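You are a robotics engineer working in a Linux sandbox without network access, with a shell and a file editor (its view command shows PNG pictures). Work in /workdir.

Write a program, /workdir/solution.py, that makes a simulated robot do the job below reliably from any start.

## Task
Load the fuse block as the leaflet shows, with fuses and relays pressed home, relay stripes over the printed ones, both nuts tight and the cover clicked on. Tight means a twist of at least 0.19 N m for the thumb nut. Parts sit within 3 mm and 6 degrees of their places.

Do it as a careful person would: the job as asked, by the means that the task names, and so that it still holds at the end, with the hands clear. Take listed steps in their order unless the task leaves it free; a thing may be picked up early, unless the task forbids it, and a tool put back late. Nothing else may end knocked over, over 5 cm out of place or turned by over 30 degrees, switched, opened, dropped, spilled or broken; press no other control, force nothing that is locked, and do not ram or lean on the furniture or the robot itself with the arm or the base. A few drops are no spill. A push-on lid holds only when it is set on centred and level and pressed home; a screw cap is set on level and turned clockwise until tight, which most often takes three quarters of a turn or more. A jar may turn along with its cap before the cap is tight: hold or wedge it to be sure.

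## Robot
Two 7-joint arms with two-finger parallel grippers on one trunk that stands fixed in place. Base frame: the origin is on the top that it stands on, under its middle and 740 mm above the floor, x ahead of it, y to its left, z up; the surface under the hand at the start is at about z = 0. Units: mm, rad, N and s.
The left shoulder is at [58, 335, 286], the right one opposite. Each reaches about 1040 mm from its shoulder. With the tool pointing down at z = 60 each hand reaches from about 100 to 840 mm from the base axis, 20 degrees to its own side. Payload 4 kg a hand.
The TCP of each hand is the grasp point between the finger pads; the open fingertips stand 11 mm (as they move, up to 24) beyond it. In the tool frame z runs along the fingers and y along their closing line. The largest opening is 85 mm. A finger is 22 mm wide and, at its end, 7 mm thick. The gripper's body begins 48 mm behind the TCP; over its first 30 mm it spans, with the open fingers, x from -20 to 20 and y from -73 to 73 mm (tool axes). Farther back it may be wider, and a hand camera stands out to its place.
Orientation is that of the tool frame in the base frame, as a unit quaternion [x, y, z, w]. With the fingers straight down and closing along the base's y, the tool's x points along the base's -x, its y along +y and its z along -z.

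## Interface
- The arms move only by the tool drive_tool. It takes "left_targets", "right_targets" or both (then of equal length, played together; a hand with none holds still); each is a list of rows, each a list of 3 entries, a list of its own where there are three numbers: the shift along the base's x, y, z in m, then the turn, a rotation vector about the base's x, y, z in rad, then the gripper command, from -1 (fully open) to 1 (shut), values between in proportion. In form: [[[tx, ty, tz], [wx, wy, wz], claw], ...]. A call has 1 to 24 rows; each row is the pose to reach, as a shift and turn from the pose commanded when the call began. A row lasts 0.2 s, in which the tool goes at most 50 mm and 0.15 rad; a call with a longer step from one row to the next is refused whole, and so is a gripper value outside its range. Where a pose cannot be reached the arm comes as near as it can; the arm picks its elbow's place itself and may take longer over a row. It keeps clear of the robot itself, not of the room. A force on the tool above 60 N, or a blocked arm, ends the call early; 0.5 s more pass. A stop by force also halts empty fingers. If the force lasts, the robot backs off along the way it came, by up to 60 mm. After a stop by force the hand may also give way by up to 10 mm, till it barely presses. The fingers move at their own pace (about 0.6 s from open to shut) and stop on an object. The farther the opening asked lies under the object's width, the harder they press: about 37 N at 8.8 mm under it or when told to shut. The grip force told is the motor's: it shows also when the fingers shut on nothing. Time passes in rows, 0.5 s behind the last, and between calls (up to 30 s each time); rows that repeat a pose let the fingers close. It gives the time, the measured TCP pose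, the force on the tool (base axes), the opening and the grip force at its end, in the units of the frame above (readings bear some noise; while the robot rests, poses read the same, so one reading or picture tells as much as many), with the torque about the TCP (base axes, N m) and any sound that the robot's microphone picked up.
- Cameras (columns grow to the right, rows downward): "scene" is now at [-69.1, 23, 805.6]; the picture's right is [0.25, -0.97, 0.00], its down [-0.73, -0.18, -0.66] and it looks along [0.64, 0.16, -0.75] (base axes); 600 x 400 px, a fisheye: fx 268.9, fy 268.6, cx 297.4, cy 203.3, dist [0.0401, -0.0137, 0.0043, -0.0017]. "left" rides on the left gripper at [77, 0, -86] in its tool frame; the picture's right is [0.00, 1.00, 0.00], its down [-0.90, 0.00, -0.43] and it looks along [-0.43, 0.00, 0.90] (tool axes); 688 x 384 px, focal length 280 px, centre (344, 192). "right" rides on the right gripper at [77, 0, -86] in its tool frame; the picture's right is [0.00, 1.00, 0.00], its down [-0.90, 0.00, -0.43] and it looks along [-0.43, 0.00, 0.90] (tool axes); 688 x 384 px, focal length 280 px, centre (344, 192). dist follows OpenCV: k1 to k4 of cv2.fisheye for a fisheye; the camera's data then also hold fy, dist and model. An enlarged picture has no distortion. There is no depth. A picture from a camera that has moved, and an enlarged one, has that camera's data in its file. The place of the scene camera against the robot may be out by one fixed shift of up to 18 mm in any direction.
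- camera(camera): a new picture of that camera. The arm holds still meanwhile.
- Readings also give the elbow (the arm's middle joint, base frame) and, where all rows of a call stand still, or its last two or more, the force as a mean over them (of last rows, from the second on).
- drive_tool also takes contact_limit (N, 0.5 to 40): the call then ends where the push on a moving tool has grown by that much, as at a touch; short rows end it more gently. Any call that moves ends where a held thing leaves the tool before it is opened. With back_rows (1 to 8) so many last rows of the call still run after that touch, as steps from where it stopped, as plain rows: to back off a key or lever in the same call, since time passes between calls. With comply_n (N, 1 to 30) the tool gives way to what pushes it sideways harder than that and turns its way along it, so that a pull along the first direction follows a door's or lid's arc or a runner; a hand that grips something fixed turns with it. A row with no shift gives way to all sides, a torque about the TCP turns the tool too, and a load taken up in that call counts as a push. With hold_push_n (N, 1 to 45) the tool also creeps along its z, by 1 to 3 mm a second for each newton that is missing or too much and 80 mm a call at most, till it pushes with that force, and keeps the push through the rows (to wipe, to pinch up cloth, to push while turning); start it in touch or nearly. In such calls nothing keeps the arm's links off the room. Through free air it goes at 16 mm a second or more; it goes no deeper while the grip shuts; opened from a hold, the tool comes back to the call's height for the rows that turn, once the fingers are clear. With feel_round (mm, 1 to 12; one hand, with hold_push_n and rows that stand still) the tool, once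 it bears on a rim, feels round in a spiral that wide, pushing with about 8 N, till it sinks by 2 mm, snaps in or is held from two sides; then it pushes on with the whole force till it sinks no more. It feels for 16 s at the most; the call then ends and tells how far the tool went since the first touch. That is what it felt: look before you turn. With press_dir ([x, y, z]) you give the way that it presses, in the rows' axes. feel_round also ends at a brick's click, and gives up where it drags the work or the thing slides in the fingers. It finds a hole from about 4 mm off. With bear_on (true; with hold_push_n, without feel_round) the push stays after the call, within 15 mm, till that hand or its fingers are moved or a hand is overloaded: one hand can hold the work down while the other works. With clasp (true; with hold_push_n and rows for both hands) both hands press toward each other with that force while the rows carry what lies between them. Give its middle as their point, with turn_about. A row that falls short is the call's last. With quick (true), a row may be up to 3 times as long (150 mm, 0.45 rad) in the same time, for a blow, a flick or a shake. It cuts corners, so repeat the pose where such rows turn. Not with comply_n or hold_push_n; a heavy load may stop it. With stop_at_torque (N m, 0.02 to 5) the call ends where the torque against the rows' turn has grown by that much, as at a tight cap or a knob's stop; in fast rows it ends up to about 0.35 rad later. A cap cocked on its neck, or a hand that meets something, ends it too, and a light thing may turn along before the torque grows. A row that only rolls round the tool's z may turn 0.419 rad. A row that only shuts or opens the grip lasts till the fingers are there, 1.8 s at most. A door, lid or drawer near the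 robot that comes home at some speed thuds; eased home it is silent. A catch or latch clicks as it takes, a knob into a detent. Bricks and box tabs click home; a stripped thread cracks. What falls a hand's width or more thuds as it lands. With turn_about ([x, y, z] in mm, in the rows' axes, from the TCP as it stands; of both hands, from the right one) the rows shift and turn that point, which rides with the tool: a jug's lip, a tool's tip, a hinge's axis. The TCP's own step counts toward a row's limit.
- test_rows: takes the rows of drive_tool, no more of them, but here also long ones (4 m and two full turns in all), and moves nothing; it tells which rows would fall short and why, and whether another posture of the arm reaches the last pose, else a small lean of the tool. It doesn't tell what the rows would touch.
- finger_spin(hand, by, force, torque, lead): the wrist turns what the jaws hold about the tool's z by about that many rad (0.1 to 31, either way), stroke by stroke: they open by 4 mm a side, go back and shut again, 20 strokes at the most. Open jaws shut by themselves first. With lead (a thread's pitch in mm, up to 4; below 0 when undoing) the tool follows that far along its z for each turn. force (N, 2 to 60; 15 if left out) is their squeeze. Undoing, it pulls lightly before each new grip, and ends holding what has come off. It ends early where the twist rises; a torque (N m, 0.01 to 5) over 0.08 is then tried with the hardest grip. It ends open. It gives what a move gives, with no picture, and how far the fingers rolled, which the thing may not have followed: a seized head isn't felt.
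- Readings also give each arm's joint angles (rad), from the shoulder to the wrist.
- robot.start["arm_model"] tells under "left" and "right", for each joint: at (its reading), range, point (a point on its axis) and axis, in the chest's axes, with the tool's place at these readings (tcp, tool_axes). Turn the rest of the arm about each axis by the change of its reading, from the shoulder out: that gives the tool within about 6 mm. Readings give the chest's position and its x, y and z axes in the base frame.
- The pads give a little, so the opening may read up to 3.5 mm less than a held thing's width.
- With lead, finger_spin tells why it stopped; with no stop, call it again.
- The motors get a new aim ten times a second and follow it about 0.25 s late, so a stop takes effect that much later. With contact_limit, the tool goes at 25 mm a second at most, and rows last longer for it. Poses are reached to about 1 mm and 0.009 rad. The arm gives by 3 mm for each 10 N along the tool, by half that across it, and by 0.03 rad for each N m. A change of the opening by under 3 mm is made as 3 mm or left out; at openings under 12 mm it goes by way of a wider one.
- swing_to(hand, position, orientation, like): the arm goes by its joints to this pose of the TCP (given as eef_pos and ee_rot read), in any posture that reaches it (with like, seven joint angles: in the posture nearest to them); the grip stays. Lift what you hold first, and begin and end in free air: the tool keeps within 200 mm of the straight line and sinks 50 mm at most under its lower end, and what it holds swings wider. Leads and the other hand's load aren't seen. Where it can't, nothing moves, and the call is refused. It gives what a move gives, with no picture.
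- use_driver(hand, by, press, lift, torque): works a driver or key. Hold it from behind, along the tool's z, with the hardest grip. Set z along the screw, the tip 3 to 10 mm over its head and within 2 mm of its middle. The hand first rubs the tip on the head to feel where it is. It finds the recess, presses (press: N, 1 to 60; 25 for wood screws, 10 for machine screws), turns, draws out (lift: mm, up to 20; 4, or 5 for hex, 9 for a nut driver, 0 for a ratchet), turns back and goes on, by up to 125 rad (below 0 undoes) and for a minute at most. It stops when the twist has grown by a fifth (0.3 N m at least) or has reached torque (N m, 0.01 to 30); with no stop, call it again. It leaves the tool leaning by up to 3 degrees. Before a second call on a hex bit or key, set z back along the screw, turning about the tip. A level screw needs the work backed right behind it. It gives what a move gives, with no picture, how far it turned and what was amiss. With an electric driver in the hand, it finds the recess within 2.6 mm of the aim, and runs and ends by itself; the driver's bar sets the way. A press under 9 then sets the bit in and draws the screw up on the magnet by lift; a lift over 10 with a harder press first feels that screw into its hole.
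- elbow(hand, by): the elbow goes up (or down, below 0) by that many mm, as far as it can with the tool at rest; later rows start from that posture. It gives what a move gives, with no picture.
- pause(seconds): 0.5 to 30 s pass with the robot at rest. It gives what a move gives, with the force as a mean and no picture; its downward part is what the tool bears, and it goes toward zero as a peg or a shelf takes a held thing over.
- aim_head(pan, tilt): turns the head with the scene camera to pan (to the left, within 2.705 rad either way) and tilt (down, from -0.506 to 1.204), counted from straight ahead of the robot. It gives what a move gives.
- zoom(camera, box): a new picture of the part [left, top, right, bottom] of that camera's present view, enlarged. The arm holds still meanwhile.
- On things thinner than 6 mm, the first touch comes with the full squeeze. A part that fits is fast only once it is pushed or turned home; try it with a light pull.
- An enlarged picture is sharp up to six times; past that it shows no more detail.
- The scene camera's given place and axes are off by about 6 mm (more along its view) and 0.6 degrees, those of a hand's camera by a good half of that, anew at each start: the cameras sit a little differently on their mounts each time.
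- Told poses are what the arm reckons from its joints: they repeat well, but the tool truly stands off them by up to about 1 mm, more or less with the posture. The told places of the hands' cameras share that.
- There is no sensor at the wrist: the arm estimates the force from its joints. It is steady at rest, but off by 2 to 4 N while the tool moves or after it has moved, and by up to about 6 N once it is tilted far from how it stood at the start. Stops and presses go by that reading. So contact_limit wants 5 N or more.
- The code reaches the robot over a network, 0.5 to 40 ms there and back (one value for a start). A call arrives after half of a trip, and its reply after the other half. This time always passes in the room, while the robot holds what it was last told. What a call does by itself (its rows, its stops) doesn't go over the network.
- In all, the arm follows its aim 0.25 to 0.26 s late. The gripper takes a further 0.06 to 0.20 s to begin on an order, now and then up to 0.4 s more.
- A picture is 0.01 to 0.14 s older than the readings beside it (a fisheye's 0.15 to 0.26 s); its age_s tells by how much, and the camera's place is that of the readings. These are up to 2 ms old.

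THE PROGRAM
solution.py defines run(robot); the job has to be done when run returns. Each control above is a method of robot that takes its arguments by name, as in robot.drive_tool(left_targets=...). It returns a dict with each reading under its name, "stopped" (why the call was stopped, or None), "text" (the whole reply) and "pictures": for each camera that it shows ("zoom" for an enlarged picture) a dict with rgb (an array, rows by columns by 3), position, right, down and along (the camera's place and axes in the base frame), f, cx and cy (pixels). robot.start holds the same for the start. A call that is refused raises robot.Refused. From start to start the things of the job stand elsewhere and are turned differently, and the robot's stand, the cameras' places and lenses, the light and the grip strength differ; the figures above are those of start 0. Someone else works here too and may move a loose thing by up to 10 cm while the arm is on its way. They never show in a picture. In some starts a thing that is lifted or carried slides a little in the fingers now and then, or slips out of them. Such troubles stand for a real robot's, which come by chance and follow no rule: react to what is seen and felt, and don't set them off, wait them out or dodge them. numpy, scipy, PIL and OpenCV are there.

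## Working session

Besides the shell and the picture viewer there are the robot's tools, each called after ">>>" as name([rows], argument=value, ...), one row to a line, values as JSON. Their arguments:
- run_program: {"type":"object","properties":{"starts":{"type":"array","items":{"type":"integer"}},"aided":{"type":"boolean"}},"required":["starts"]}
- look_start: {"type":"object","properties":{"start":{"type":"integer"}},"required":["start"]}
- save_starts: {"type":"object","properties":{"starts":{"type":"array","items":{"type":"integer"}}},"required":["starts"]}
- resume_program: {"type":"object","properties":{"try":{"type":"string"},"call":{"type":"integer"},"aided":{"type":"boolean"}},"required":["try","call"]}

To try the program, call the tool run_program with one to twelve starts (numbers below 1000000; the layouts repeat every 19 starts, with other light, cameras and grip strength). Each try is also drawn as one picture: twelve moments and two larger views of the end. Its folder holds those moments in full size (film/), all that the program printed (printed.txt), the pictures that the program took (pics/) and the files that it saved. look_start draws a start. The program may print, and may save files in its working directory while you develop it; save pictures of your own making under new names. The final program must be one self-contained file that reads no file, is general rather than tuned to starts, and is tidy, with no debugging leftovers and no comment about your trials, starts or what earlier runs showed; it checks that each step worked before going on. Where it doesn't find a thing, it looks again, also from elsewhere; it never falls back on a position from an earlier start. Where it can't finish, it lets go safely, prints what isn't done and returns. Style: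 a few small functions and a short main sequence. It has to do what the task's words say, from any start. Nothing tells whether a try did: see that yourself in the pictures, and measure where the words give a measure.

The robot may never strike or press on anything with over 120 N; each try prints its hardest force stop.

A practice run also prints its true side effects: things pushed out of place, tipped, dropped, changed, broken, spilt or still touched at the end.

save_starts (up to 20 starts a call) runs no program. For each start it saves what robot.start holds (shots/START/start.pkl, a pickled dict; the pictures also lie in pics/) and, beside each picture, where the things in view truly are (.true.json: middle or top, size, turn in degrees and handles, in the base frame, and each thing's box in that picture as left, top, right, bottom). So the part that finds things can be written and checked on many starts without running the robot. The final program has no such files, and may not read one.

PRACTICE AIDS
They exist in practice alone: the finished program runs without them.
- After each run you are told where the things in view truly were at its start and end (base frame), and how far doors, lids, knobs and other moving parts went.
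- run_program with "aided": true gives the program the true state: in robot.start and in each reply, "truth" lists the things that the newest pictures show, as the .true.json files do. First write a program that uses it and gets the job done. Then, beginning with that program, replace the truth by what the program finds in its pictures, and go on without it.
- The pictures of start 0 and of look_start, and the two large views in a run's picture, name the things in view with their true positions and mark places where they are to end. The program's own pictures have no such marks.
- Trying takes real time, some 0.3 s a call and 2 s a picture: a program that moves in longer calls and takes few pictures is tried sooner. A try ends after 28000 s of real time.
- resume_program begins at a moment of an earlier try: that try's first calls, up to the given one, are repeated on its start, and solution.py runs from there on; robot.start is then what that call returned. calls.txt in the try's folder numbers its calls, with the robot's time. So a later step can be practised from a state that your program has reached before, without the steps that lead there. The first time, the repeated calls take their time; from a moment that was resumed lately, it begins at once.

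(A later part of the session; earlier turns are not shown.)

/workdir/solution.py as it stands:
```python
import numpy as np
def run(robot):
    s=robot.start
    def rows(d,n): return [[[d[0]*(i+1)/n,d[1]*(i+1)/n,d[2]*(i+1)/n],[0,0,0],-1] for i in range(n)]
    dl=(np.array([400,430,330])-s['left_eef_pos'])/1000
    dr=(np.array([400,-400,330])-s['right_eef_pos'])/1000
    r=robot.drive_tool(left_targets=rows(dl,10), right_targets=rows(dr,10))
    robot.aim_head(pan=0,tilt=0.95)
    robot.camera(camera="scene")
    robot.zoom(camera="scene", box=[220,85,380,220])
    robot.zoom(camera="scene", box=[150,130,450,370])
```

View /workdir/pics/z4.png

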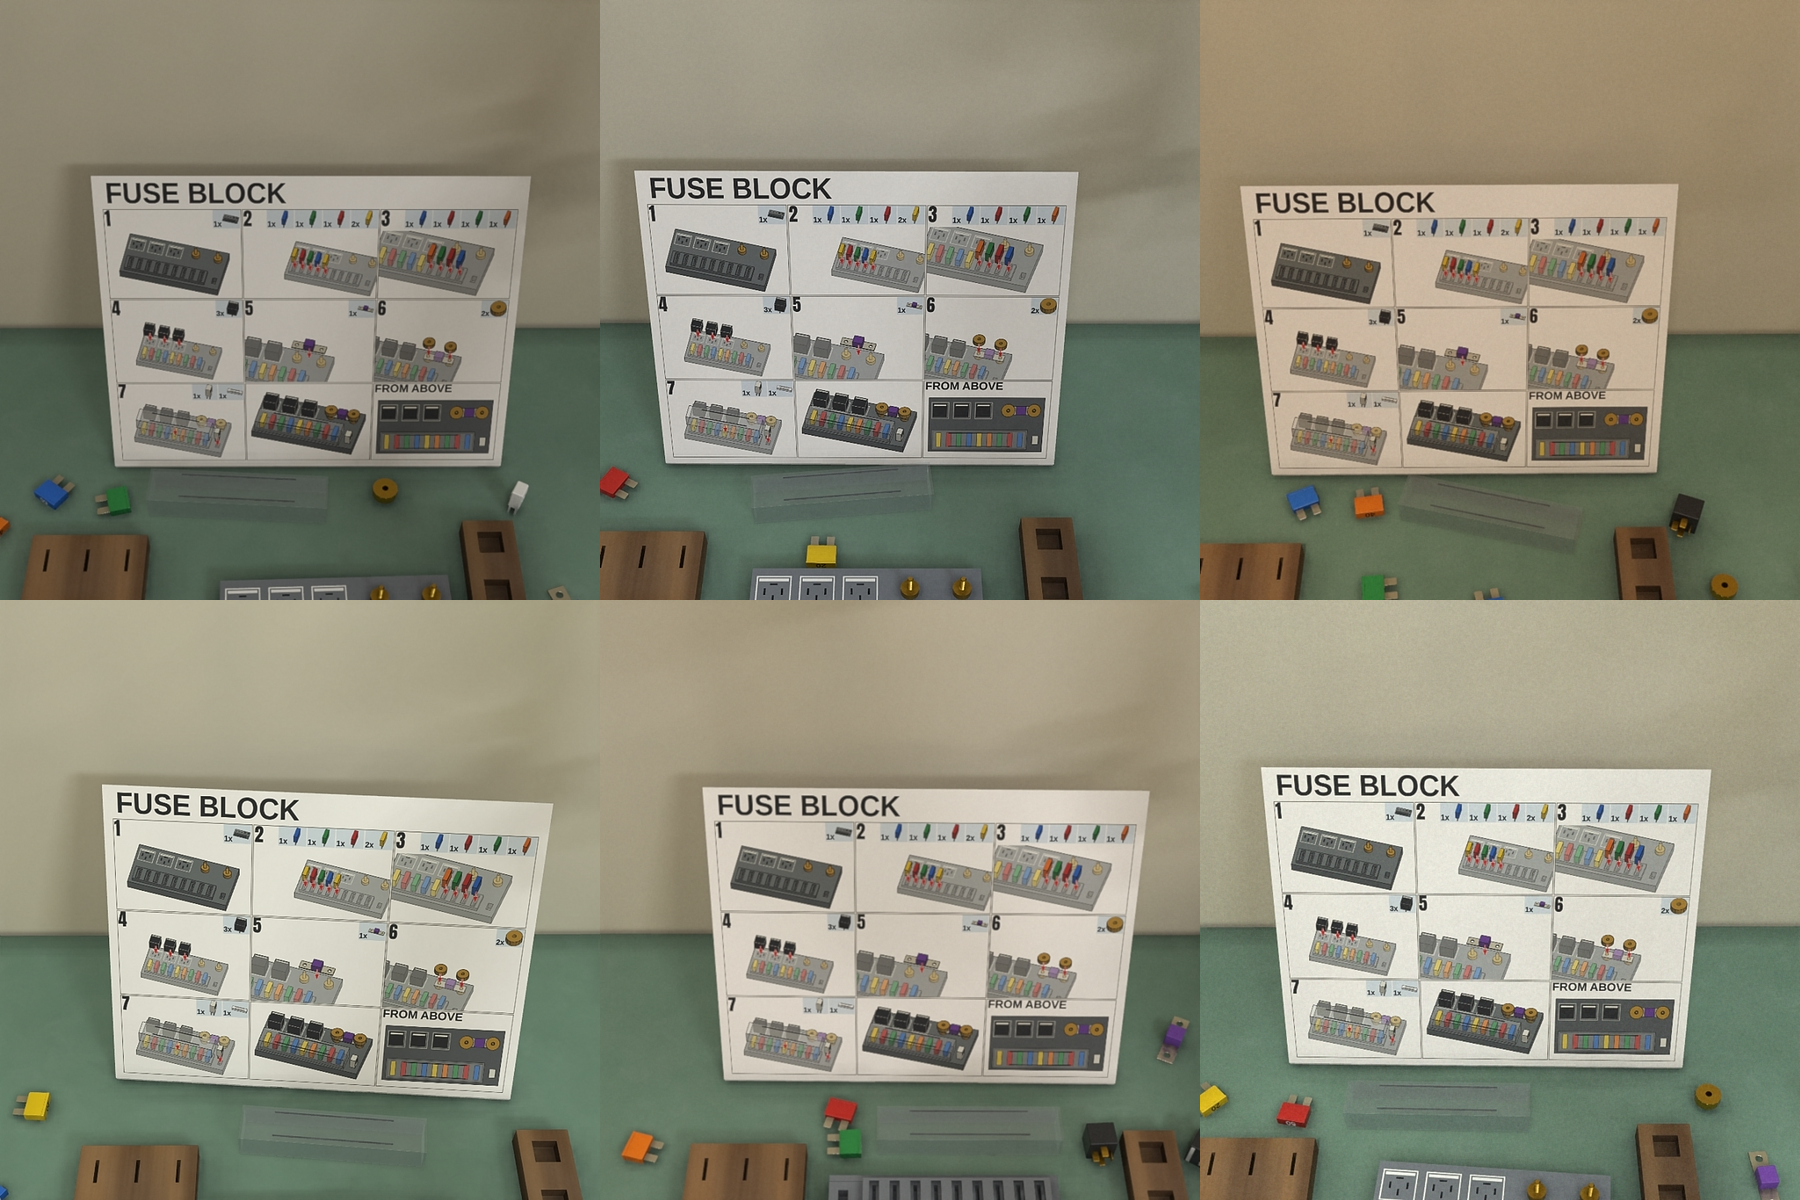

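View /workdir/pics/z5.png

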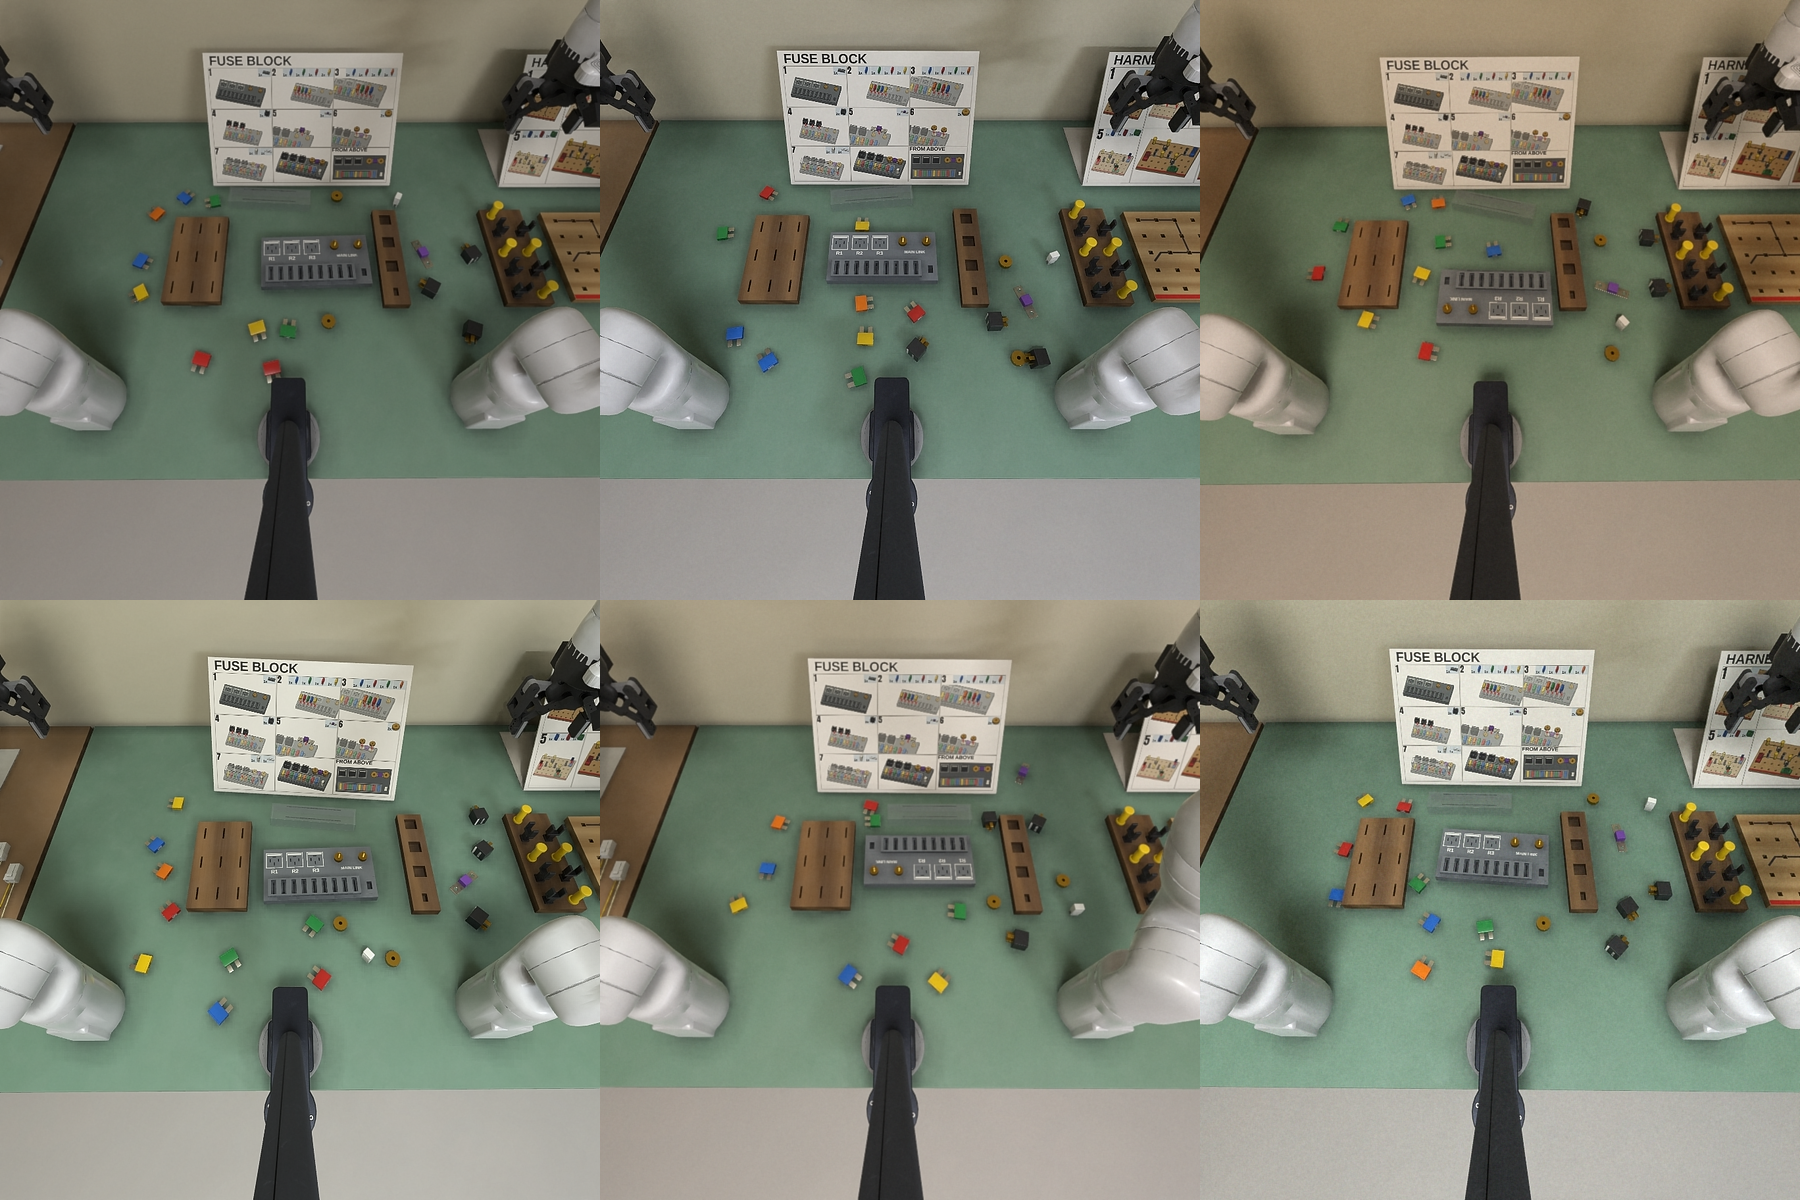

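```bash
mkdir -p /workdir/dev; cd /workdir; cat > dev/base.py <<'E'
import numpy as np, cv2
from scipy.spatial.transform import Rotation as Rot
np.set_printoptions(precision=2, suppress=True, linewidth=200)
def Rz(a): return Rot.from_rotvec([0,0,a]).as_matrix()
def Ry(a): return Rot.from_rotvec([0,a,0]).as_matrix()
def Rx(a): return Rot.from_rotvec([a,0,0]).as_matrix()
DOWN=np.diag([-1.,1,-1])
CAM_P=np.array([77.,0,-86]); CAM_R=np.array([[0,1,0],[-.903,0,-.43],[-.43,0,.903]]).T
D=np.deg2rad
class H:
    def __init__(s,robot):
        s.r=robot; s.last=robot.start; s.g={'left':-1,'right':-1}
    def pose(s,h):
        return np.array(s.last[h+'_eef_pos'],float), Rot.from_quat(s.last[h+'_ee_rot']).as_matrix()
    def call(s,name,**k):
        r=getattr(s.r,name)(**k)
        if 'left_eef_pos' in r: s.last=r
        if r.get('stopped'): print('STOP',name,r['stopped'])
        return r
    def move(s,h,p,R=None,g=None,step=40,rstep=.13,hold=0,**k):
        if g is not None: s.g[h]=g
        while True:
            p0,R0=s.pose(h); Rt=R0 if R is None else R
            d=np.array(p,float)-p0; w=Rot.from_matrix(Rt@R0.T).as_rotvec()
            n=int(max(1,np.ceil(np.linalg.norm(d)/step),np.ceil(np.linalg.norm(w)/rstep)))
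            m=min(n,24-hold)
            rows=[[list(d*(i+1)/n/1000),list(w*(i+1)/n),s.g[h]] for i in range(m)]
            rows+=[rows[-1]]*hold
            r=s.call('drive_tool',**{h+'_targets':rows},**k)
            if m==n or r['stopped']: return r
    def grip(s,h,w,n=4):
        s.g[h]=float(np.clip(1-2*w/85,-1,1))
        return s.call('drive_tool',**{h+'_targets':[[[0,0,0],[0,0,0],s.g[h]]]*n})
    def camat(s,h,target,dist,yaw=0,tilt=0):
        # camera looks at target; tilt 0 = straight down
        R=Rz(yaw)@Ry(D(25.46)-tilt)@DOWN
        c=np.array(target,float)-dist*(R@CAM_R[:,2])
        return s.move(h,c-R@CAM_P,R)
    def zoom(s,h,z,cu=344,cv=192):
        w,hh=344/z,192/z
        return s.r.zoom(camera=h,box=[cu-w,cv-hh,cu+w,cv+hh])['pictures']['zoom']
    def show(s,h,tag=''):
        L=s.last
        print(tag,h,'t',L['time_s'],'p',L[h+'_eef_pos'],'q',L[h+'_ee_rot'],'F',L[h+'_ft_force'],'M',L[h+'_moment'],'open',L[h+'_opening'],L[h+'_finger_force'],'J',L[h+'_joint angles'], {k:v for k,v in L.items() if 'sound' in k})
E
cat > dev/e1.py <<'E'
def run(robot):
    b=H(robot)
    b.move('left',[400,430,330])
    h='right'
    b.camat(h,[329,52,20],260,yaw=D(0)); b.show(h)
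    robot.camera(camera=h)
    b.zoom(h,2)
    for y in (-20,52,124):
        b.camat(h,[329,y,20],200); b.show(h)
        b.zoom(h,2.4)
    b.camat(h,[329,52,20],220,tilt=D(40)); b.show(h)
    b.zoom(h,1.8)
    b.camat(h,[329,52,20],220,tilt=D(40),yaw=D(70)); b.show(h)
    b.zoom(h,1.8)
    b.camat(h,[222,-29,5],170); b.show(h); b.zoom(h,5)
    b.camat(h,[199,80,14],190); b.show(h); b.zoom(h,4)
    b.camat(h,[177,-112,19],190,tilt=D(30),yaw=D(60)); b.show(h); b.zoom(h,5)
    b.camat(h,[446,-267,8],170); b.show(h); b.zoom(h,3.5)
    b.camat(h,[446,-267,8],170,tilt=D(45),yaw=D(90)); b.show(h); b.zoom(h,3.5)
    b.camat(h,[480,-164,14],190,tilt=D(45),yaw=D(0)); b.show(h); b.zoom(h,5)
    b.camat(h,[480,20,14],220,tilt=D(25),yaw=D(0)); b.show(h); b.zoom(h,2)
    b.camat(h,[289,-298,14],190,tilt=D(45),yaw=D(0)); b.show(h); b.zoom(h,5)
E
cat dev/base.py dev/e1.py > solution.py
cat > dev/mont.py <<'E'
import sys
from PIL import Image, ImageDraw
out=sys.argv[1]; cols=int(sys.argv[2]); sc=float(sys.argv[3]); fs=sys.argv[4:]
ims=[Image.open(f).convert('RGB') for f in fs]
ims=[i.resize((int(i.width*sc),int(i.height*sc)),Image.LANCZOS) for i in ims]
w=max(i.width for i in ims); h=max(i.height for i in ims)
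W=Image.new('RGB',(w*cols,h*((len(ims)+cols-1)//cols)))
for j,(im,f) in enumerate(zip(ims,fs)):
    ImageDraw.Draw(im).text((3,3),f.split('/')[-1][:-4],fill=(255,255,0))
    W.paste(im,((j%cols)*w,(j//cols)*h))
W.save(out)
E
```

```text
(no output)
```

>>> run_program(starts=[0])

```text
start 0: the program ran to its end; ended at 32 s after 30 calls; force stops 0; side effects: none; picture: runs/006_start0/film.png
truly, at the start (base frame, mm): fuse block middle [329.0, 52.0, 23.0], turned 91.0 degrees; main fuse link middle [446.0, -267.0, 8.0], turned 30.0 degrees; fuse puller middle [177.0, -112.0, 19.0], turned 72.0 degrees; yellow fuse middle [222.0, -29.0, 5.0], turned 156.0 degrees; red fuse middle [65.0, 109.0, 5.0], turned 162.0 degrees; green fuse middle [186.0, 418.0, 5.0], turned -39.0 degrees; blue fuse middle [389.0, 447.0, 5.0], turned 63.0 degrees; yellow fuse middle [463.0, 266.0, 5.0], turned -34.0 degrees; orange fuse middle [407.0, 65.0, 5.0], turned 13.0 degrees; green fuse middle [438.0, 171.0, 5.0], turned -6.0 degrees; red fuse middle [163.0, 125.0, 5.0], turned -83.0 degrees; blue fuse middle [126.0, 280.0, 5.0], turned 42.0 degrees; relay middle [289.0, -298.0, 14.0], turned -2.0 degrees; relay middle [480.0, -164.0, 14.0], turned -128.0 degrees; relay middle [199.0, 91.0, 14.0], turned -101.0 degrees; thumb nut middle [149.0, -5.0, 7.0], turned 159.0 degrees
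truly, at the end (base frame, mm): fuse block middle [329.0, 52.0, 23.0], turned 91.0 degrees; main fuse link middle [446.0, -267.0, 8.0], turned 30.0 degrees; fuse puller middle [177.0, -112.0, 19.0], turned 72.0 degrees; yellow fuse middle [222.0, -29.0, 5.0], turned 156.0 degrees; red fuse middle [65.0, 109.0, 5.0], turned 162.0 degrees; green fuse middle [186.0, 418.0, 5.0], turned -39.0 degrees; blue fuse middle [389.0, 447.0, 5.0], turned 63.0 degrees; yellow fuse middle [463.0, 266.0, 5.0], turned -34.0 degrees; orange fuse middle [407.0, 65.0, 5.0], turned 13.0 degrees; green fuse middle [438.0, 171.0, 5.0], turned -6.0 degrees; red fuse middle [163.0, 125.0, 5.0], turned -83.0 degrees; blue fuse middle [126.0, 280.0, 5.0], turned 42.0 degrees; relay middle [289.0, -298.0, 14.0], turned -2.0 degrees; relay middle [480.0, -164.0, 14.0], turned -128.0 degrees; relay middle [199.0, 91.0, 14.0], turned -101.0 degrees; thumb nut middle [149.0, -5.0, 7.0], turned 159.0 degrees
.4, 168.7] q [0.0, 0.975, -0.002, -0.222] F [-2.2, -2.5, 0.3] M [0.45, -0.37, -0.23] open 85.1 0.0 J [0.403, 0.885, -0.668, 1.22, 0.147, 1.447, 2.162] {}
 right t 5.6 p [361.1, -21.0, 110.3] q [-0.001, 0.976, 0.005, -0.219] F [-1.0, -0.3, 0.9] M [-0.04, -0.26, 0.08] open 85.1 0.0 J [0.244, 0.873, -0.667, 1.491, 0.187, 1.232, 2.257] {}
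 right t 6.5 p [361.7, 52.5, 108.5] q [0.001, 0.975, -0.003, -0.222] F [-2.3, -2.8, -1.2] M [0.38, -0.36, 0.0] open 85.1 0.1 J [0.415, 0.956, -0.628, 1.281, 0.168, 1.321, 2.183] {}
 right t 7.5 p [362.3, 123.7, 109.4] q [0.002, 0.976, 0.0, -0.217] F [-0.3, -0.1, 1.4] M [-0.01, -0.18, -0.01] open 85.1 0.0 J [0.557, 1.047, -0.618, 1.045, 0.169, 1.415, 2.121] {}
 right t 9.2 p [284.0, 52.3, 125.4] q [-0.004, 0.992, 0.001, 0.123] F [1.9, -0.1, 0.0] M [-0.02, 0.41, 0.14] open 85.1 0.0 J [0.946, 0.52, -0.351, 1.902, 0.607, 0.757, 1.45] {}
 right t 11.7 p [312.9, 9.1, 124.8] q [-0.569, 0.812, 0.074, 0.108] F [3.6, 0.2, -1.3] M [-0.04, 0.24, 0.09] open 85.1 0.1 J [0.25, 0.541, -0.845, 2.093, 0.728, 0.513, 2.782] {}
 right t 14.5 p [254.7, -28.4, 63.5] q [0.003, 0.975, 0.001, -0.221] F [-0.7, -0.3, -0.7] M [0.13, -0.14, 0.09] open 85.1 0.1 J [0.328, 0.822, -0.637, 1.84, 0.147, 0.902, 2.161] {}
 right t 15.6 p [230.8, 80.2, 93.6] q [-0.003, 0.976, -0.003, -0.22] F [-0.8, -3.2, 0.6] M [0.49, -0.24, -0.38] open 85.1 0.1 J [0.555, 0.867, -0.656, 1.578, 0.117, 1.051, 2.004] {}
 right t 17.9 p [171.3, -123.0, 103.7] q [-0.498, 0.866, 0.021, 0.035] F [0.7, -0.5, -1.5] M [0.03, 0.11, -0.08] open 85.1 0.1 J [0.365, 0.302, -0.85, 2.506, 0.613, 0.417, 2.443] {}
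 right t 20.4 p [478.8, -267.2, 66.8] q [-0.001, 0.975, 0.0, -0.224] F [0.5, -1.8, 0.0] M [0.2, 0.05, -0.08] open 85.1 0.0 J [-0.164, 0.949, -0.515, 1.41, 0.314, 1.33, 2.744] {}
 right t 23.7 p [452.1, -282.0, 72.0] q [-0.568, 0.816, 0.101, 0.044] F [2.1, -0.2, -0.5] M [0.02, 0.22, -0.05] open 85.1 0.0 J [-0.614, 1.852, -2.189, 1.951, 1.508, 2.047, 3.063] {}
 right t 26.2 p [446.4, -163.2, 94.1] q [0.001, 0.986, -0.002, 0.167] F [2.0, -0.7, -0.6] M [0.16, -0.07, 0.06] open 85.1 0.0 J [-0.286, 1.367, -1.726, 2.176, 1.63, 1.691, 1.253] {}
 right t 27.8 p [463.3, 20.8, 125.9] q [0.002, 1.0, 0.0, -0.007] F [2.2, 0.0, 0.6] M [0.08, 0.06, -0.01] open 85.1 0.1 J [0.133, 1.361, -1.702, 1.407, 1.368, 1.731, 1.569] {}
 right t 32.1 p [308.9, -218.7, 102.1] q [-0.002, 0.992, 0.003, 0.127] F [1.4, -1.2, -0.8] M [0.05, -0.07, 0.04] open 85.1 0.1 J [-0.405, 0.789, -1.51, 2.532, 1.372, 1.028, 1.049] {}
```

```bash
cd /workdir; ls runs/006_start0/pics/*png | tr '\n' ' '; P=runs/006_start0/pics; python3 dev/mont.py pics/m.png 2 1 $(ls $P/*zoom.png | head -6); python3 dev/mont.py pics/m2.png 2 1 $(ls $P/*zoom.png | tail -8)
```

```text
runs/006_start0/pics/000_left.png runs/006_start0/pics/000_right.png runs/006_start0/pics/000_scene.png runs/006_start0/pics/003_right.png runs/006_start0/pics/004_zoom.png runs/006_start0/pics/007_zoom.png runs/006_start0/pics/009_zoom.png runs/006_start0/pics/011_zoom.png runs/006_start0/pics/013_zoom.png runs/006_start0/pics/016_zoom.png runs/006_start0/pics/018_zoom.png runs/006_start0/pics/020_zoom.png runs/006_start0/pics/023_zoom.png runs/006_start0/pics/025_zoom.png runs/006_start0/pics/028_zoom.png runs/006_start0/pics/030_zoom.png runs/006_start0/pics/032_zoom.png runs/006_start0/pics/035_zoom.png 
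```

View /workdir/pics/m.png

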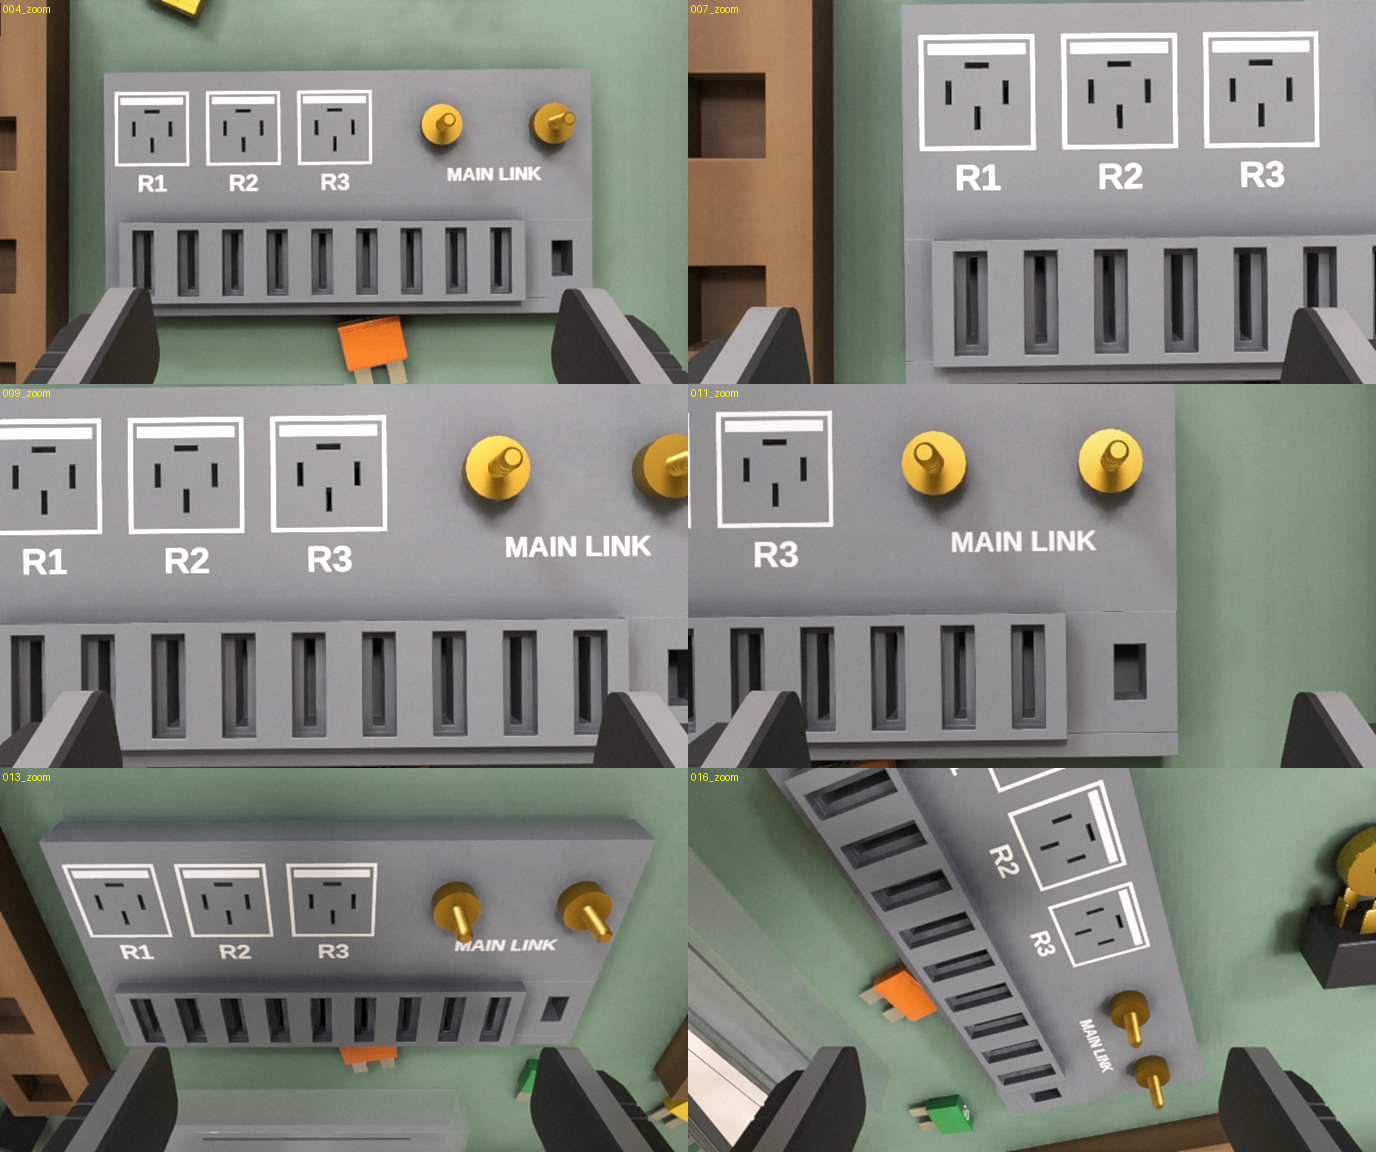

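View /workdir/pics/m2.png

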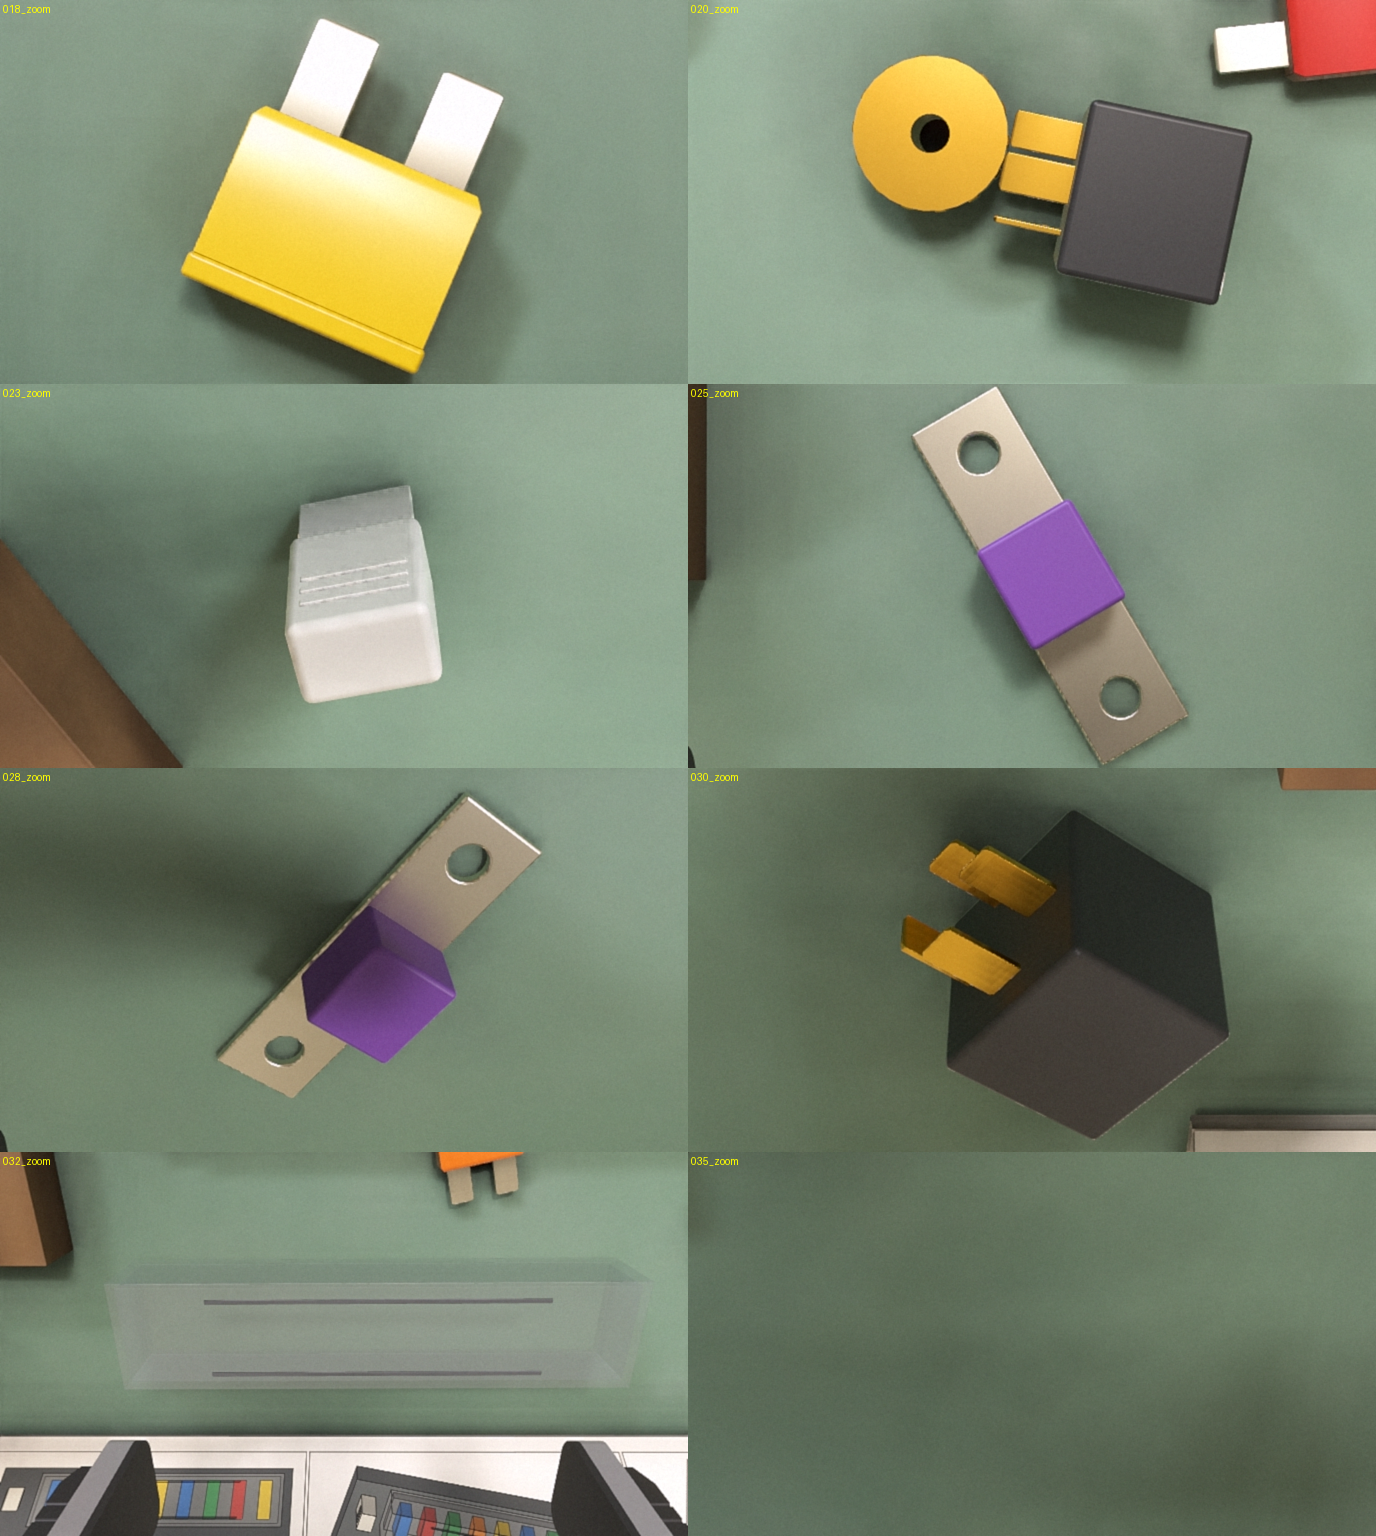

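```bash
cd /workdir; cat >> dev/base.py <<'E'
def skew(a): return np.array([[0,-a[2],a[1]],[a[2],0,-a[0]],[-a[1],a[0],0]])
class Kin:
    def __init__(s,start,h):
        m=start['arm_model'][h]; c=np.array(start['chest position']); A=np.array(start['chest axes']).T
        s.q0=np.array(m['at']); s.lim=np.array(m['range'])
        s.pt=np.array(m['point'])@A.T+c; ax=np.array(m['axis'])@A.T; s.ax=ax/np.linalg.norm(ax,axis=1)[:,None]
        s.tcp=A@np.array(m['tcp'])+c; s.R=Rot.from_matrix(A@np.array(m['tool_axes']).T).as_matrix()
        s.K=[skew(a) for a in s.ax]; s.K2=[k@k for k in s.K]; s.side=1 if h=='left' else -1
    def fk(s,q):
        R=np.eye(3); t=np.zeros(3); P=[]; Z=[]
        for i,d in enumerate(q-s.q0):
            p=R@s.pt[i]+t; P.append(p); Z.append(R@s.ax[i])
            R=R@(np.eye(3)+np.sin(d)*s.K[i]+(1-np.cos(d))*s.K2[i]); t=p-R@s.pt[i]
        return R@s.tcp+t,R@s.R,np.array(P),np.array(Z)
    def ik(s,p,R,j3=0.,seed=None):
        w=p-310*R[:,2]-s.pt[0]
        q=np.array([-s.side*np.arctan2(w[1],w[0]),.5,j3,1.6,0,1.0,0]) if seed is None else np.array(seed,float)
        q[2]=j3; free=[0,1,3,4,5,6]
        for it in range(80):
            pp,RR,P,Z=s.fk(q)
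            e=np.r_[(p-pp)/300,Rot.from_matrix(R@RR.T).as_rotvec()]
            if np.abs(e).max()<2e-4: break
            J=np.vstack([np.cross(Z,pp-P).T/300,Z.T])[:,free]
            dq=J.T@np.linalg.solve(J@J.T+1e-3*np.eye(6),e)
            q[free]+=dq*min(1,.5/np.abs(dq).max())
        q=(q+np.pi)%(2*np.pi)-np.pi
        ok=np.abs(e).max()<1e-3 and (q>s.lim[:,0]).all() and (q<s.lim[:,1]).all()
        return q,ok
def swing(b,h,p,R,j3=0.):
    k=Kin(b.r.start,h); q,ok=k.ik(np.array(p,float),R,j3)
    t0=b.last['time_s']
    try:
        r=b.call('swing_to',hand=h,position=list(map(float,p)),orientation=list(Rot.from_matrix(R).as_quat()),like=list(q))
        pp,RR=b.pose(h)
        print('swing',h,ok,q,'->',b.last[h+'_joint angles'],'dt %.1f'%(r['time_s']-t0),'err',pp-p,np.rad2deg(Rot.from_matrix(RR@R.T).as_rotvec()))
    except b.r.Refused as e: print('REFUSED',h,ok,q,e)
def look_pose(target,dist,yaw,tilt):
    R=Rz(yaw)@Ry(D(25.46)-tilt)@DOWN
    return np.array(target,float)-dist*(R@CAM_R[:,2])-R@CAM_P,R
E
cat > dev/e2.py <<'E'
def run(robot):
    b=H(robot)
    swing(b,'left',[380,100,260],Rz(D(180))@DOWN)
    swing(b,'right',*look_pose([380,100,330],330,D(90),D(85)))
    robot.camera(camera='right')
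    b.grip('left',30); b.show('left'); b.zoom('right',1.5)
    swing(b,'left',[380,100,260],Rz(D(-90))@DOWN)
    b.zoom('right',1.5)
    b.grip('left',9); b.show('left'); b.zoom('right',1.5)
    b.grip('left',85,6); b.show('left'); b.zoom('right',1.5)
    swing(b,'left',[380,100,260],Rz(D(90))@DOWN)
    b.grip('left',45,6); b.show('left'); b.zoom('right',1.5)
    swing(b,'right',[400,-400,300],Rz(D(180))@DOWN)
    swing(b,'left',*look_pose([0,0,150],450,D(180),D(70)))
    robot.camera(camera='left')
    swing(b,'left',*look_pose([600,50,80],420,D(-80),D(65)))
    robot.camera(camera='left')
    swing(b,'left',[400,400,300],Rz(D(180))@DOWN)
    swing(b,'right',*look_pose([400,-480,30],350,D(-100),D(60)))
    robot.camera(camera='right')
    print(robot.test_rows(left_targets=[[[-.2,0,-.2],[0,0,0],-1],[[-.3,-.3,-.25],[0,0,0],-1]])['text'])
E
cat dev/base.py dev/e2.py > solution.py
```

```text
(no output)
```

>>> run_program(starts=[0])

```text
start 0: the program ran to its end; ended at 63 s after 23 calls; force stops 0; side effects: none; picture: runs/007_start0/film.png
truly, at the start (base frame, mm): fuse block middle [329.0, 52.0, 23.0], turned 91.0 degrees; main fuse link middle [446.0, -267.0, 8.0], turned 30.0 degrees; fuse puller middle [177.0, -112.0, 19.0], turned 72.0 degrees; yellow fuse middle [222.0, -29.0, 5.0], turned 156.0 degrees; red fuse middle [65.0, 109.0, 5.0], turned 162.0 degrees; green fuse middle [186.0, 418.0, 5.0], turned -39.0 degrees; blue fuse middle [389.0, 447.0, 5.0], turned 63.0 degrees; yellow fuse middle [463.0, 266.0, 5.0], turned -34.0 degrees; orange fuse middle [407.0, 65.0, 5.0], turned 13.0 degrees; green fuse middle [438.0, 171.0, 5.0], turned -6.0 degrees; red fuse middle [163.0, 125.0, 5.0], turned -83.0 degrees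; blue fuse middle [126.0, 280.0, 5.0], turned 42.0 degrees; relay middle [289.0, -298.0, 14.0], turned -2.0 degrees; relay middle [480.0, -164.0, 14.0], turned -128.0 degrees; relay middle [199.0, 91.0, 14.0], turned -101.0 degrees; thumb nut middle [149.0, -5.0, 7.0], turned 159.0 degrees
truly, at the end (base frame, mm): fuse block middle [329.0, 52.0, 23.0], turned 91.0 degrees; main fuse link middle [446.0, -267.0, 8.0], turned 30.0 degrees; fuse puller middle [177.0, -112.0, 19.0], turned 72.0 degrees; yellow fuse middle [222.0, -29.0, 5.0], turned 156.0 degrees; red fuse middle [65.0, 109.0, 5.0], turned 162.0 degrees; green fuse middle [186.0, 418.0, 5.0], turned -39.0 degrees; blue fuse middle [389.0, 447.0, 5.0], turned 63.0 degrees; yellow fuse middle [463.0, 266.0, 5.0], turned -34.0 degrees; orange fuse middle [407.0, 65.0, 5.0], turned 13.0 degrees; green fuse middle [438.0, 171.0, 5.0], turned -6.0 degrees; red fuse middle [163.0, 125.0, 5.0], turned -83.0 degrees; blue fuse middle [126.0, 280.0, 5.0], turned 42.0 degrees; relay middle [289.0, -298.0, 14.0], turned -2.0 degrees; relay middle [480.0, -164.0, 14.0], turned -128.0 degrees; relay middle [199.0, 91.0, 14.0], turned -101.0 degrees; thumb nut middle [149.0, -5.0, 7.0], turned 159.0 degrees
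swing left True [ 0.62  0.25  0.    1.72  0.    1.17 -0.62] -> [0.579, 0.255, -0.049, 1.721, 0.01, 1.166, -0.628] dt 9.7 err [ 0.  -0.1 -0.1] [-0.11  0.11 -0.11]
swing right True [-0.17  0.13  0.    1.99 -1.03  1.43 -1.01] -> [-0.185, 0.134, -0.023, 1.988, -1.031, 1.421, -1.021] dt 10.6 err [-0.2   0.23 -0.62] [-0.03  0.22 -0.06]
 left t 22.2 p [380.0, 99.9, 259.8] q [1.0, -0.002, -0.002, 0.001] F [-0.7, -0.1, -0.2] M [0.03, 0.11, -0.09] open 30.4 0.0 J [0.579, 0.255, -0.049, 1.721, 0.01, 1.166, -0.628] {}
swing left True [ 0.62  0.25  0.    1.72  0.    1.17 -2.19] -> [0.635, 0.253, 0.024, 1.723, -0.009, 1.168, -2.18] dt 5.2 err [0.3 0.3 0.1] [-0.08  0.08  0.08]
 left t 29.0 p [380.3, 100.3, 260.1] q [0.707, 0.708, -0.001, 0.0] F [0.3, -0.8, 0.3] M [0.09, 0.18, 0.11] open 9.0 0.0 J [0.635, 0.253, 0.024, 1.723, -0.009, 1.168, -2.18] {}
 left t 31.3 p [380.3, 100.3, 260.0] q [0.707, 0.708, -0.001, 0.0] F [0.4, -0.8, 0.3] M [0.08, 0.22, 0.12] open 85.1 0.0 J [0.635, 0.253, 0.024, 1.724, -0.009, 1.166, -2.18] {}
swing left True [0.62 0.25 0.   1.72 0.   1.17 0.95] -> [0.597, 0.253, -0.03, 1.724, 0.009, 1.162, 0.937] dt 9.7 err [ 0.1 -0.2 -0.1] [-0.   -0.16  0.16]
 left t 43.1 p [380.1, 99.8, 259.9] q [0.708, -0.706, 0.001, -0.001] F [0.4, -0.3, 0.0] M [0.1, 0.25, -0.23] open 45.1 0.1 J [0.597, 0.253, -0.03, 1.724, 0.009, 1.162, 0.937] {}
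swing right True [-0.21  0.11  0.    1.76  0.    1.27  0.21] -> [-0.223, 0.112, -0.012, 1.765, -0.003, 1.264, 0.215] dt 4.3 err [ 0.1 -0.3  0.2] [ 0.34 -0.23  0.11]
swing left True [ 0.62  0.69  0.    1.17 -0.44  1.92 -0.63] -> [0.625, 0.691, 0.017, 1.176, -0.45, 1.916, -0.623] dt 5.2 err [-0.03  0.1   0.18] [ 0.19 -0.23  0.17]
swing left True [-0.37  0.56  0.    1.56 -0.71  1.27 -1.07] -> [-0.372, 0.562, 0.0, 1.557, -0.714, 1.274, -1.066] dt 3.2 err [-0.41  0.86 -0.  ] [-0.21  0.01 -0.09]
swing left True [-0.21  0.11  0.    1.76  0.    1.27  0.21] -> [-0.253, 0.113, -0.049, 1.761, 0.002, 1.265, 0.208] dt 4.4 err [0.1 0.3 0.4] [-0.23 -0.11 -0.11]
swing right True [0.48 0.56 0.   1.75 0.49 1.27 0.67] -> [0.466, 0.559, -0.017, 1.745, 0.496, 1.276, 0.658] dt 2.4 err [ 0.54  0.12 -0.43] [ 0.02  0.08 -0.14]
left hand would fall short: row 1, 2 (row 1: joint 4 at its end (1 is at the shoulder); short by 44.0 mm and 0.0 rad; another posture of the arm reaches the last pose)
```

```bash
cd /workdir; R=$(ls -d runs/* | tail -1); cat $R/printed.txt | cut -c1-260; python3 dev/mont.py pics/m.png 3 0.85 $(ls $R/pics/*.png | tail -n +4)
```

```text
swing left True [ 0.62  0.25  0.    1.72  0.    1.17 -0.62] -> [0.579, 0.255, -0.049, 1.721, 0.01, 1.166, -0.628] dt 9.7 err [ 0.  -0.1 -0.1] [-0.11  0.11 -0.11]
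swing right True [-0.17  0.13  0.    1.99 -1.03  1.43 -1.01] -> [-0.185, 0.134, -0.023, 1.988, -1.031, 1.421, -1.021] dt 10.6 err [-0.2   0.23 -0.62] [-0.03  0.22 -0.06]
 left t 22.2 p [380.0, 99.9, 259.8] q [1.0, -0.002, -0.002, 0.001] F [-0.7, -0.1, -0.2] M [0.03, 0.11, -0.09] open 30.4 0.0 J [0.579, 0.255, -0.049, 1.721, 0.01, 1.166, -0.628] {}
swing left True [ 0.62  0.25  0.    1.72  0.    1.17 -2.19] -> [0.635, 0.253, 0.024, 1.723, -0.009, 1.168, -2.18] dt 5.2 err [0.3 0.3 0.1] [-0.08  0.08  0.08]
 left t 29.0 p [380.3, 100.3, 260.1] q [0.707, 0.708, -0.001, 0.0] F [0.3, -0.8, 0.3] M [0.09, 0.18, 0.11] open 9.0 0.0 J [0.635, 0.253, 0.024, 1.723, -0.009, 1.168, -2.18] {}
 left t 31.3 p [380.3, 100.3, 260.0] q [0.707, 0.708, -0.001, 0.0] F [0.4, -0.8, 0.3] M [0.08, 0.22, 0.12] open 85.1 0.0 J [0.635, 0.253, 0.024, 1.724, -0.009, 1.166, -2.18] {}
swing left True [0.62 0.25 0.   1.72 0.   1.17 0.95] -> [0.597, 0.253, -0.03, 1.724, 0.009, 1.162, 0.937] dt 9.7 err [ 0.1 -0.2 -0.1] [-0.   -0.16  0.16]
 left t 43.1 p [380.1, 99.8, 259.9] q [0.708, -0.706, 0.001, -0.001] F [0.4, -0.3, 0.0] M [0.1, 0.25, -0.23] open 45.1 0.1 J [0.597, 0.253, -0.03, 1.724, 0.009, 1.162, 0.937] {}
swing right True [-0.21  0.11  0.    1.76  0.    1.27  0.21] -> [-0.223, 0.112, -0.012, 1.765, -0.003, 1.264, 0.215] dt 4.3 err [ 0.1 -0.3  0.2] [ 0.34 -0.23  0.11]
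swing left True [ 0.62  0.69  0.    1.17 -0.44  1.92 -0.63] -> [0.625, 0.691, 0.017, 1.176, -0.45, 1.916, -0.623] dt 5.2 err [-0.03  0.1   0.18] [ 0.19 -0.23  0.17]
swing left True [-0.37  0.56  0.    1.56 -0.71  1.27 -1.07] -> [-0.372, 0.562, 0.0, 1.557, -0.714, 1.274, -1.066] dt 3.2 err [-0.41  0.86 -0.  ] [-0.21  0.01 -0.09]
swing left True [-0.21  0.11  0.    1.76  0.    1.27  0.21] -> [-0.253, 0.113, -0.049, 1.761, 0.002, 1.265, 0.208] dt 4.4 err [0.1 0.3 0.4] [-0.23 -0.11 -0.11]
swing right True [0.48 0.56 0.   1.75 0.49 1.27 0.67] -> [0.466, 0.559, -0.017, 1.745, 0.496, 1.276, 0.658] dt 2.4 err [ 0.54  0.12 -0.43] [ 0.02  0.08 -0.14]
left hand would fall short: row 1, 2 (row 1: joint 4 at its end (1 is at the shoulder); short by 44.0 mm and 0.0 rad; another posture of the arm reaches the last pose)
```

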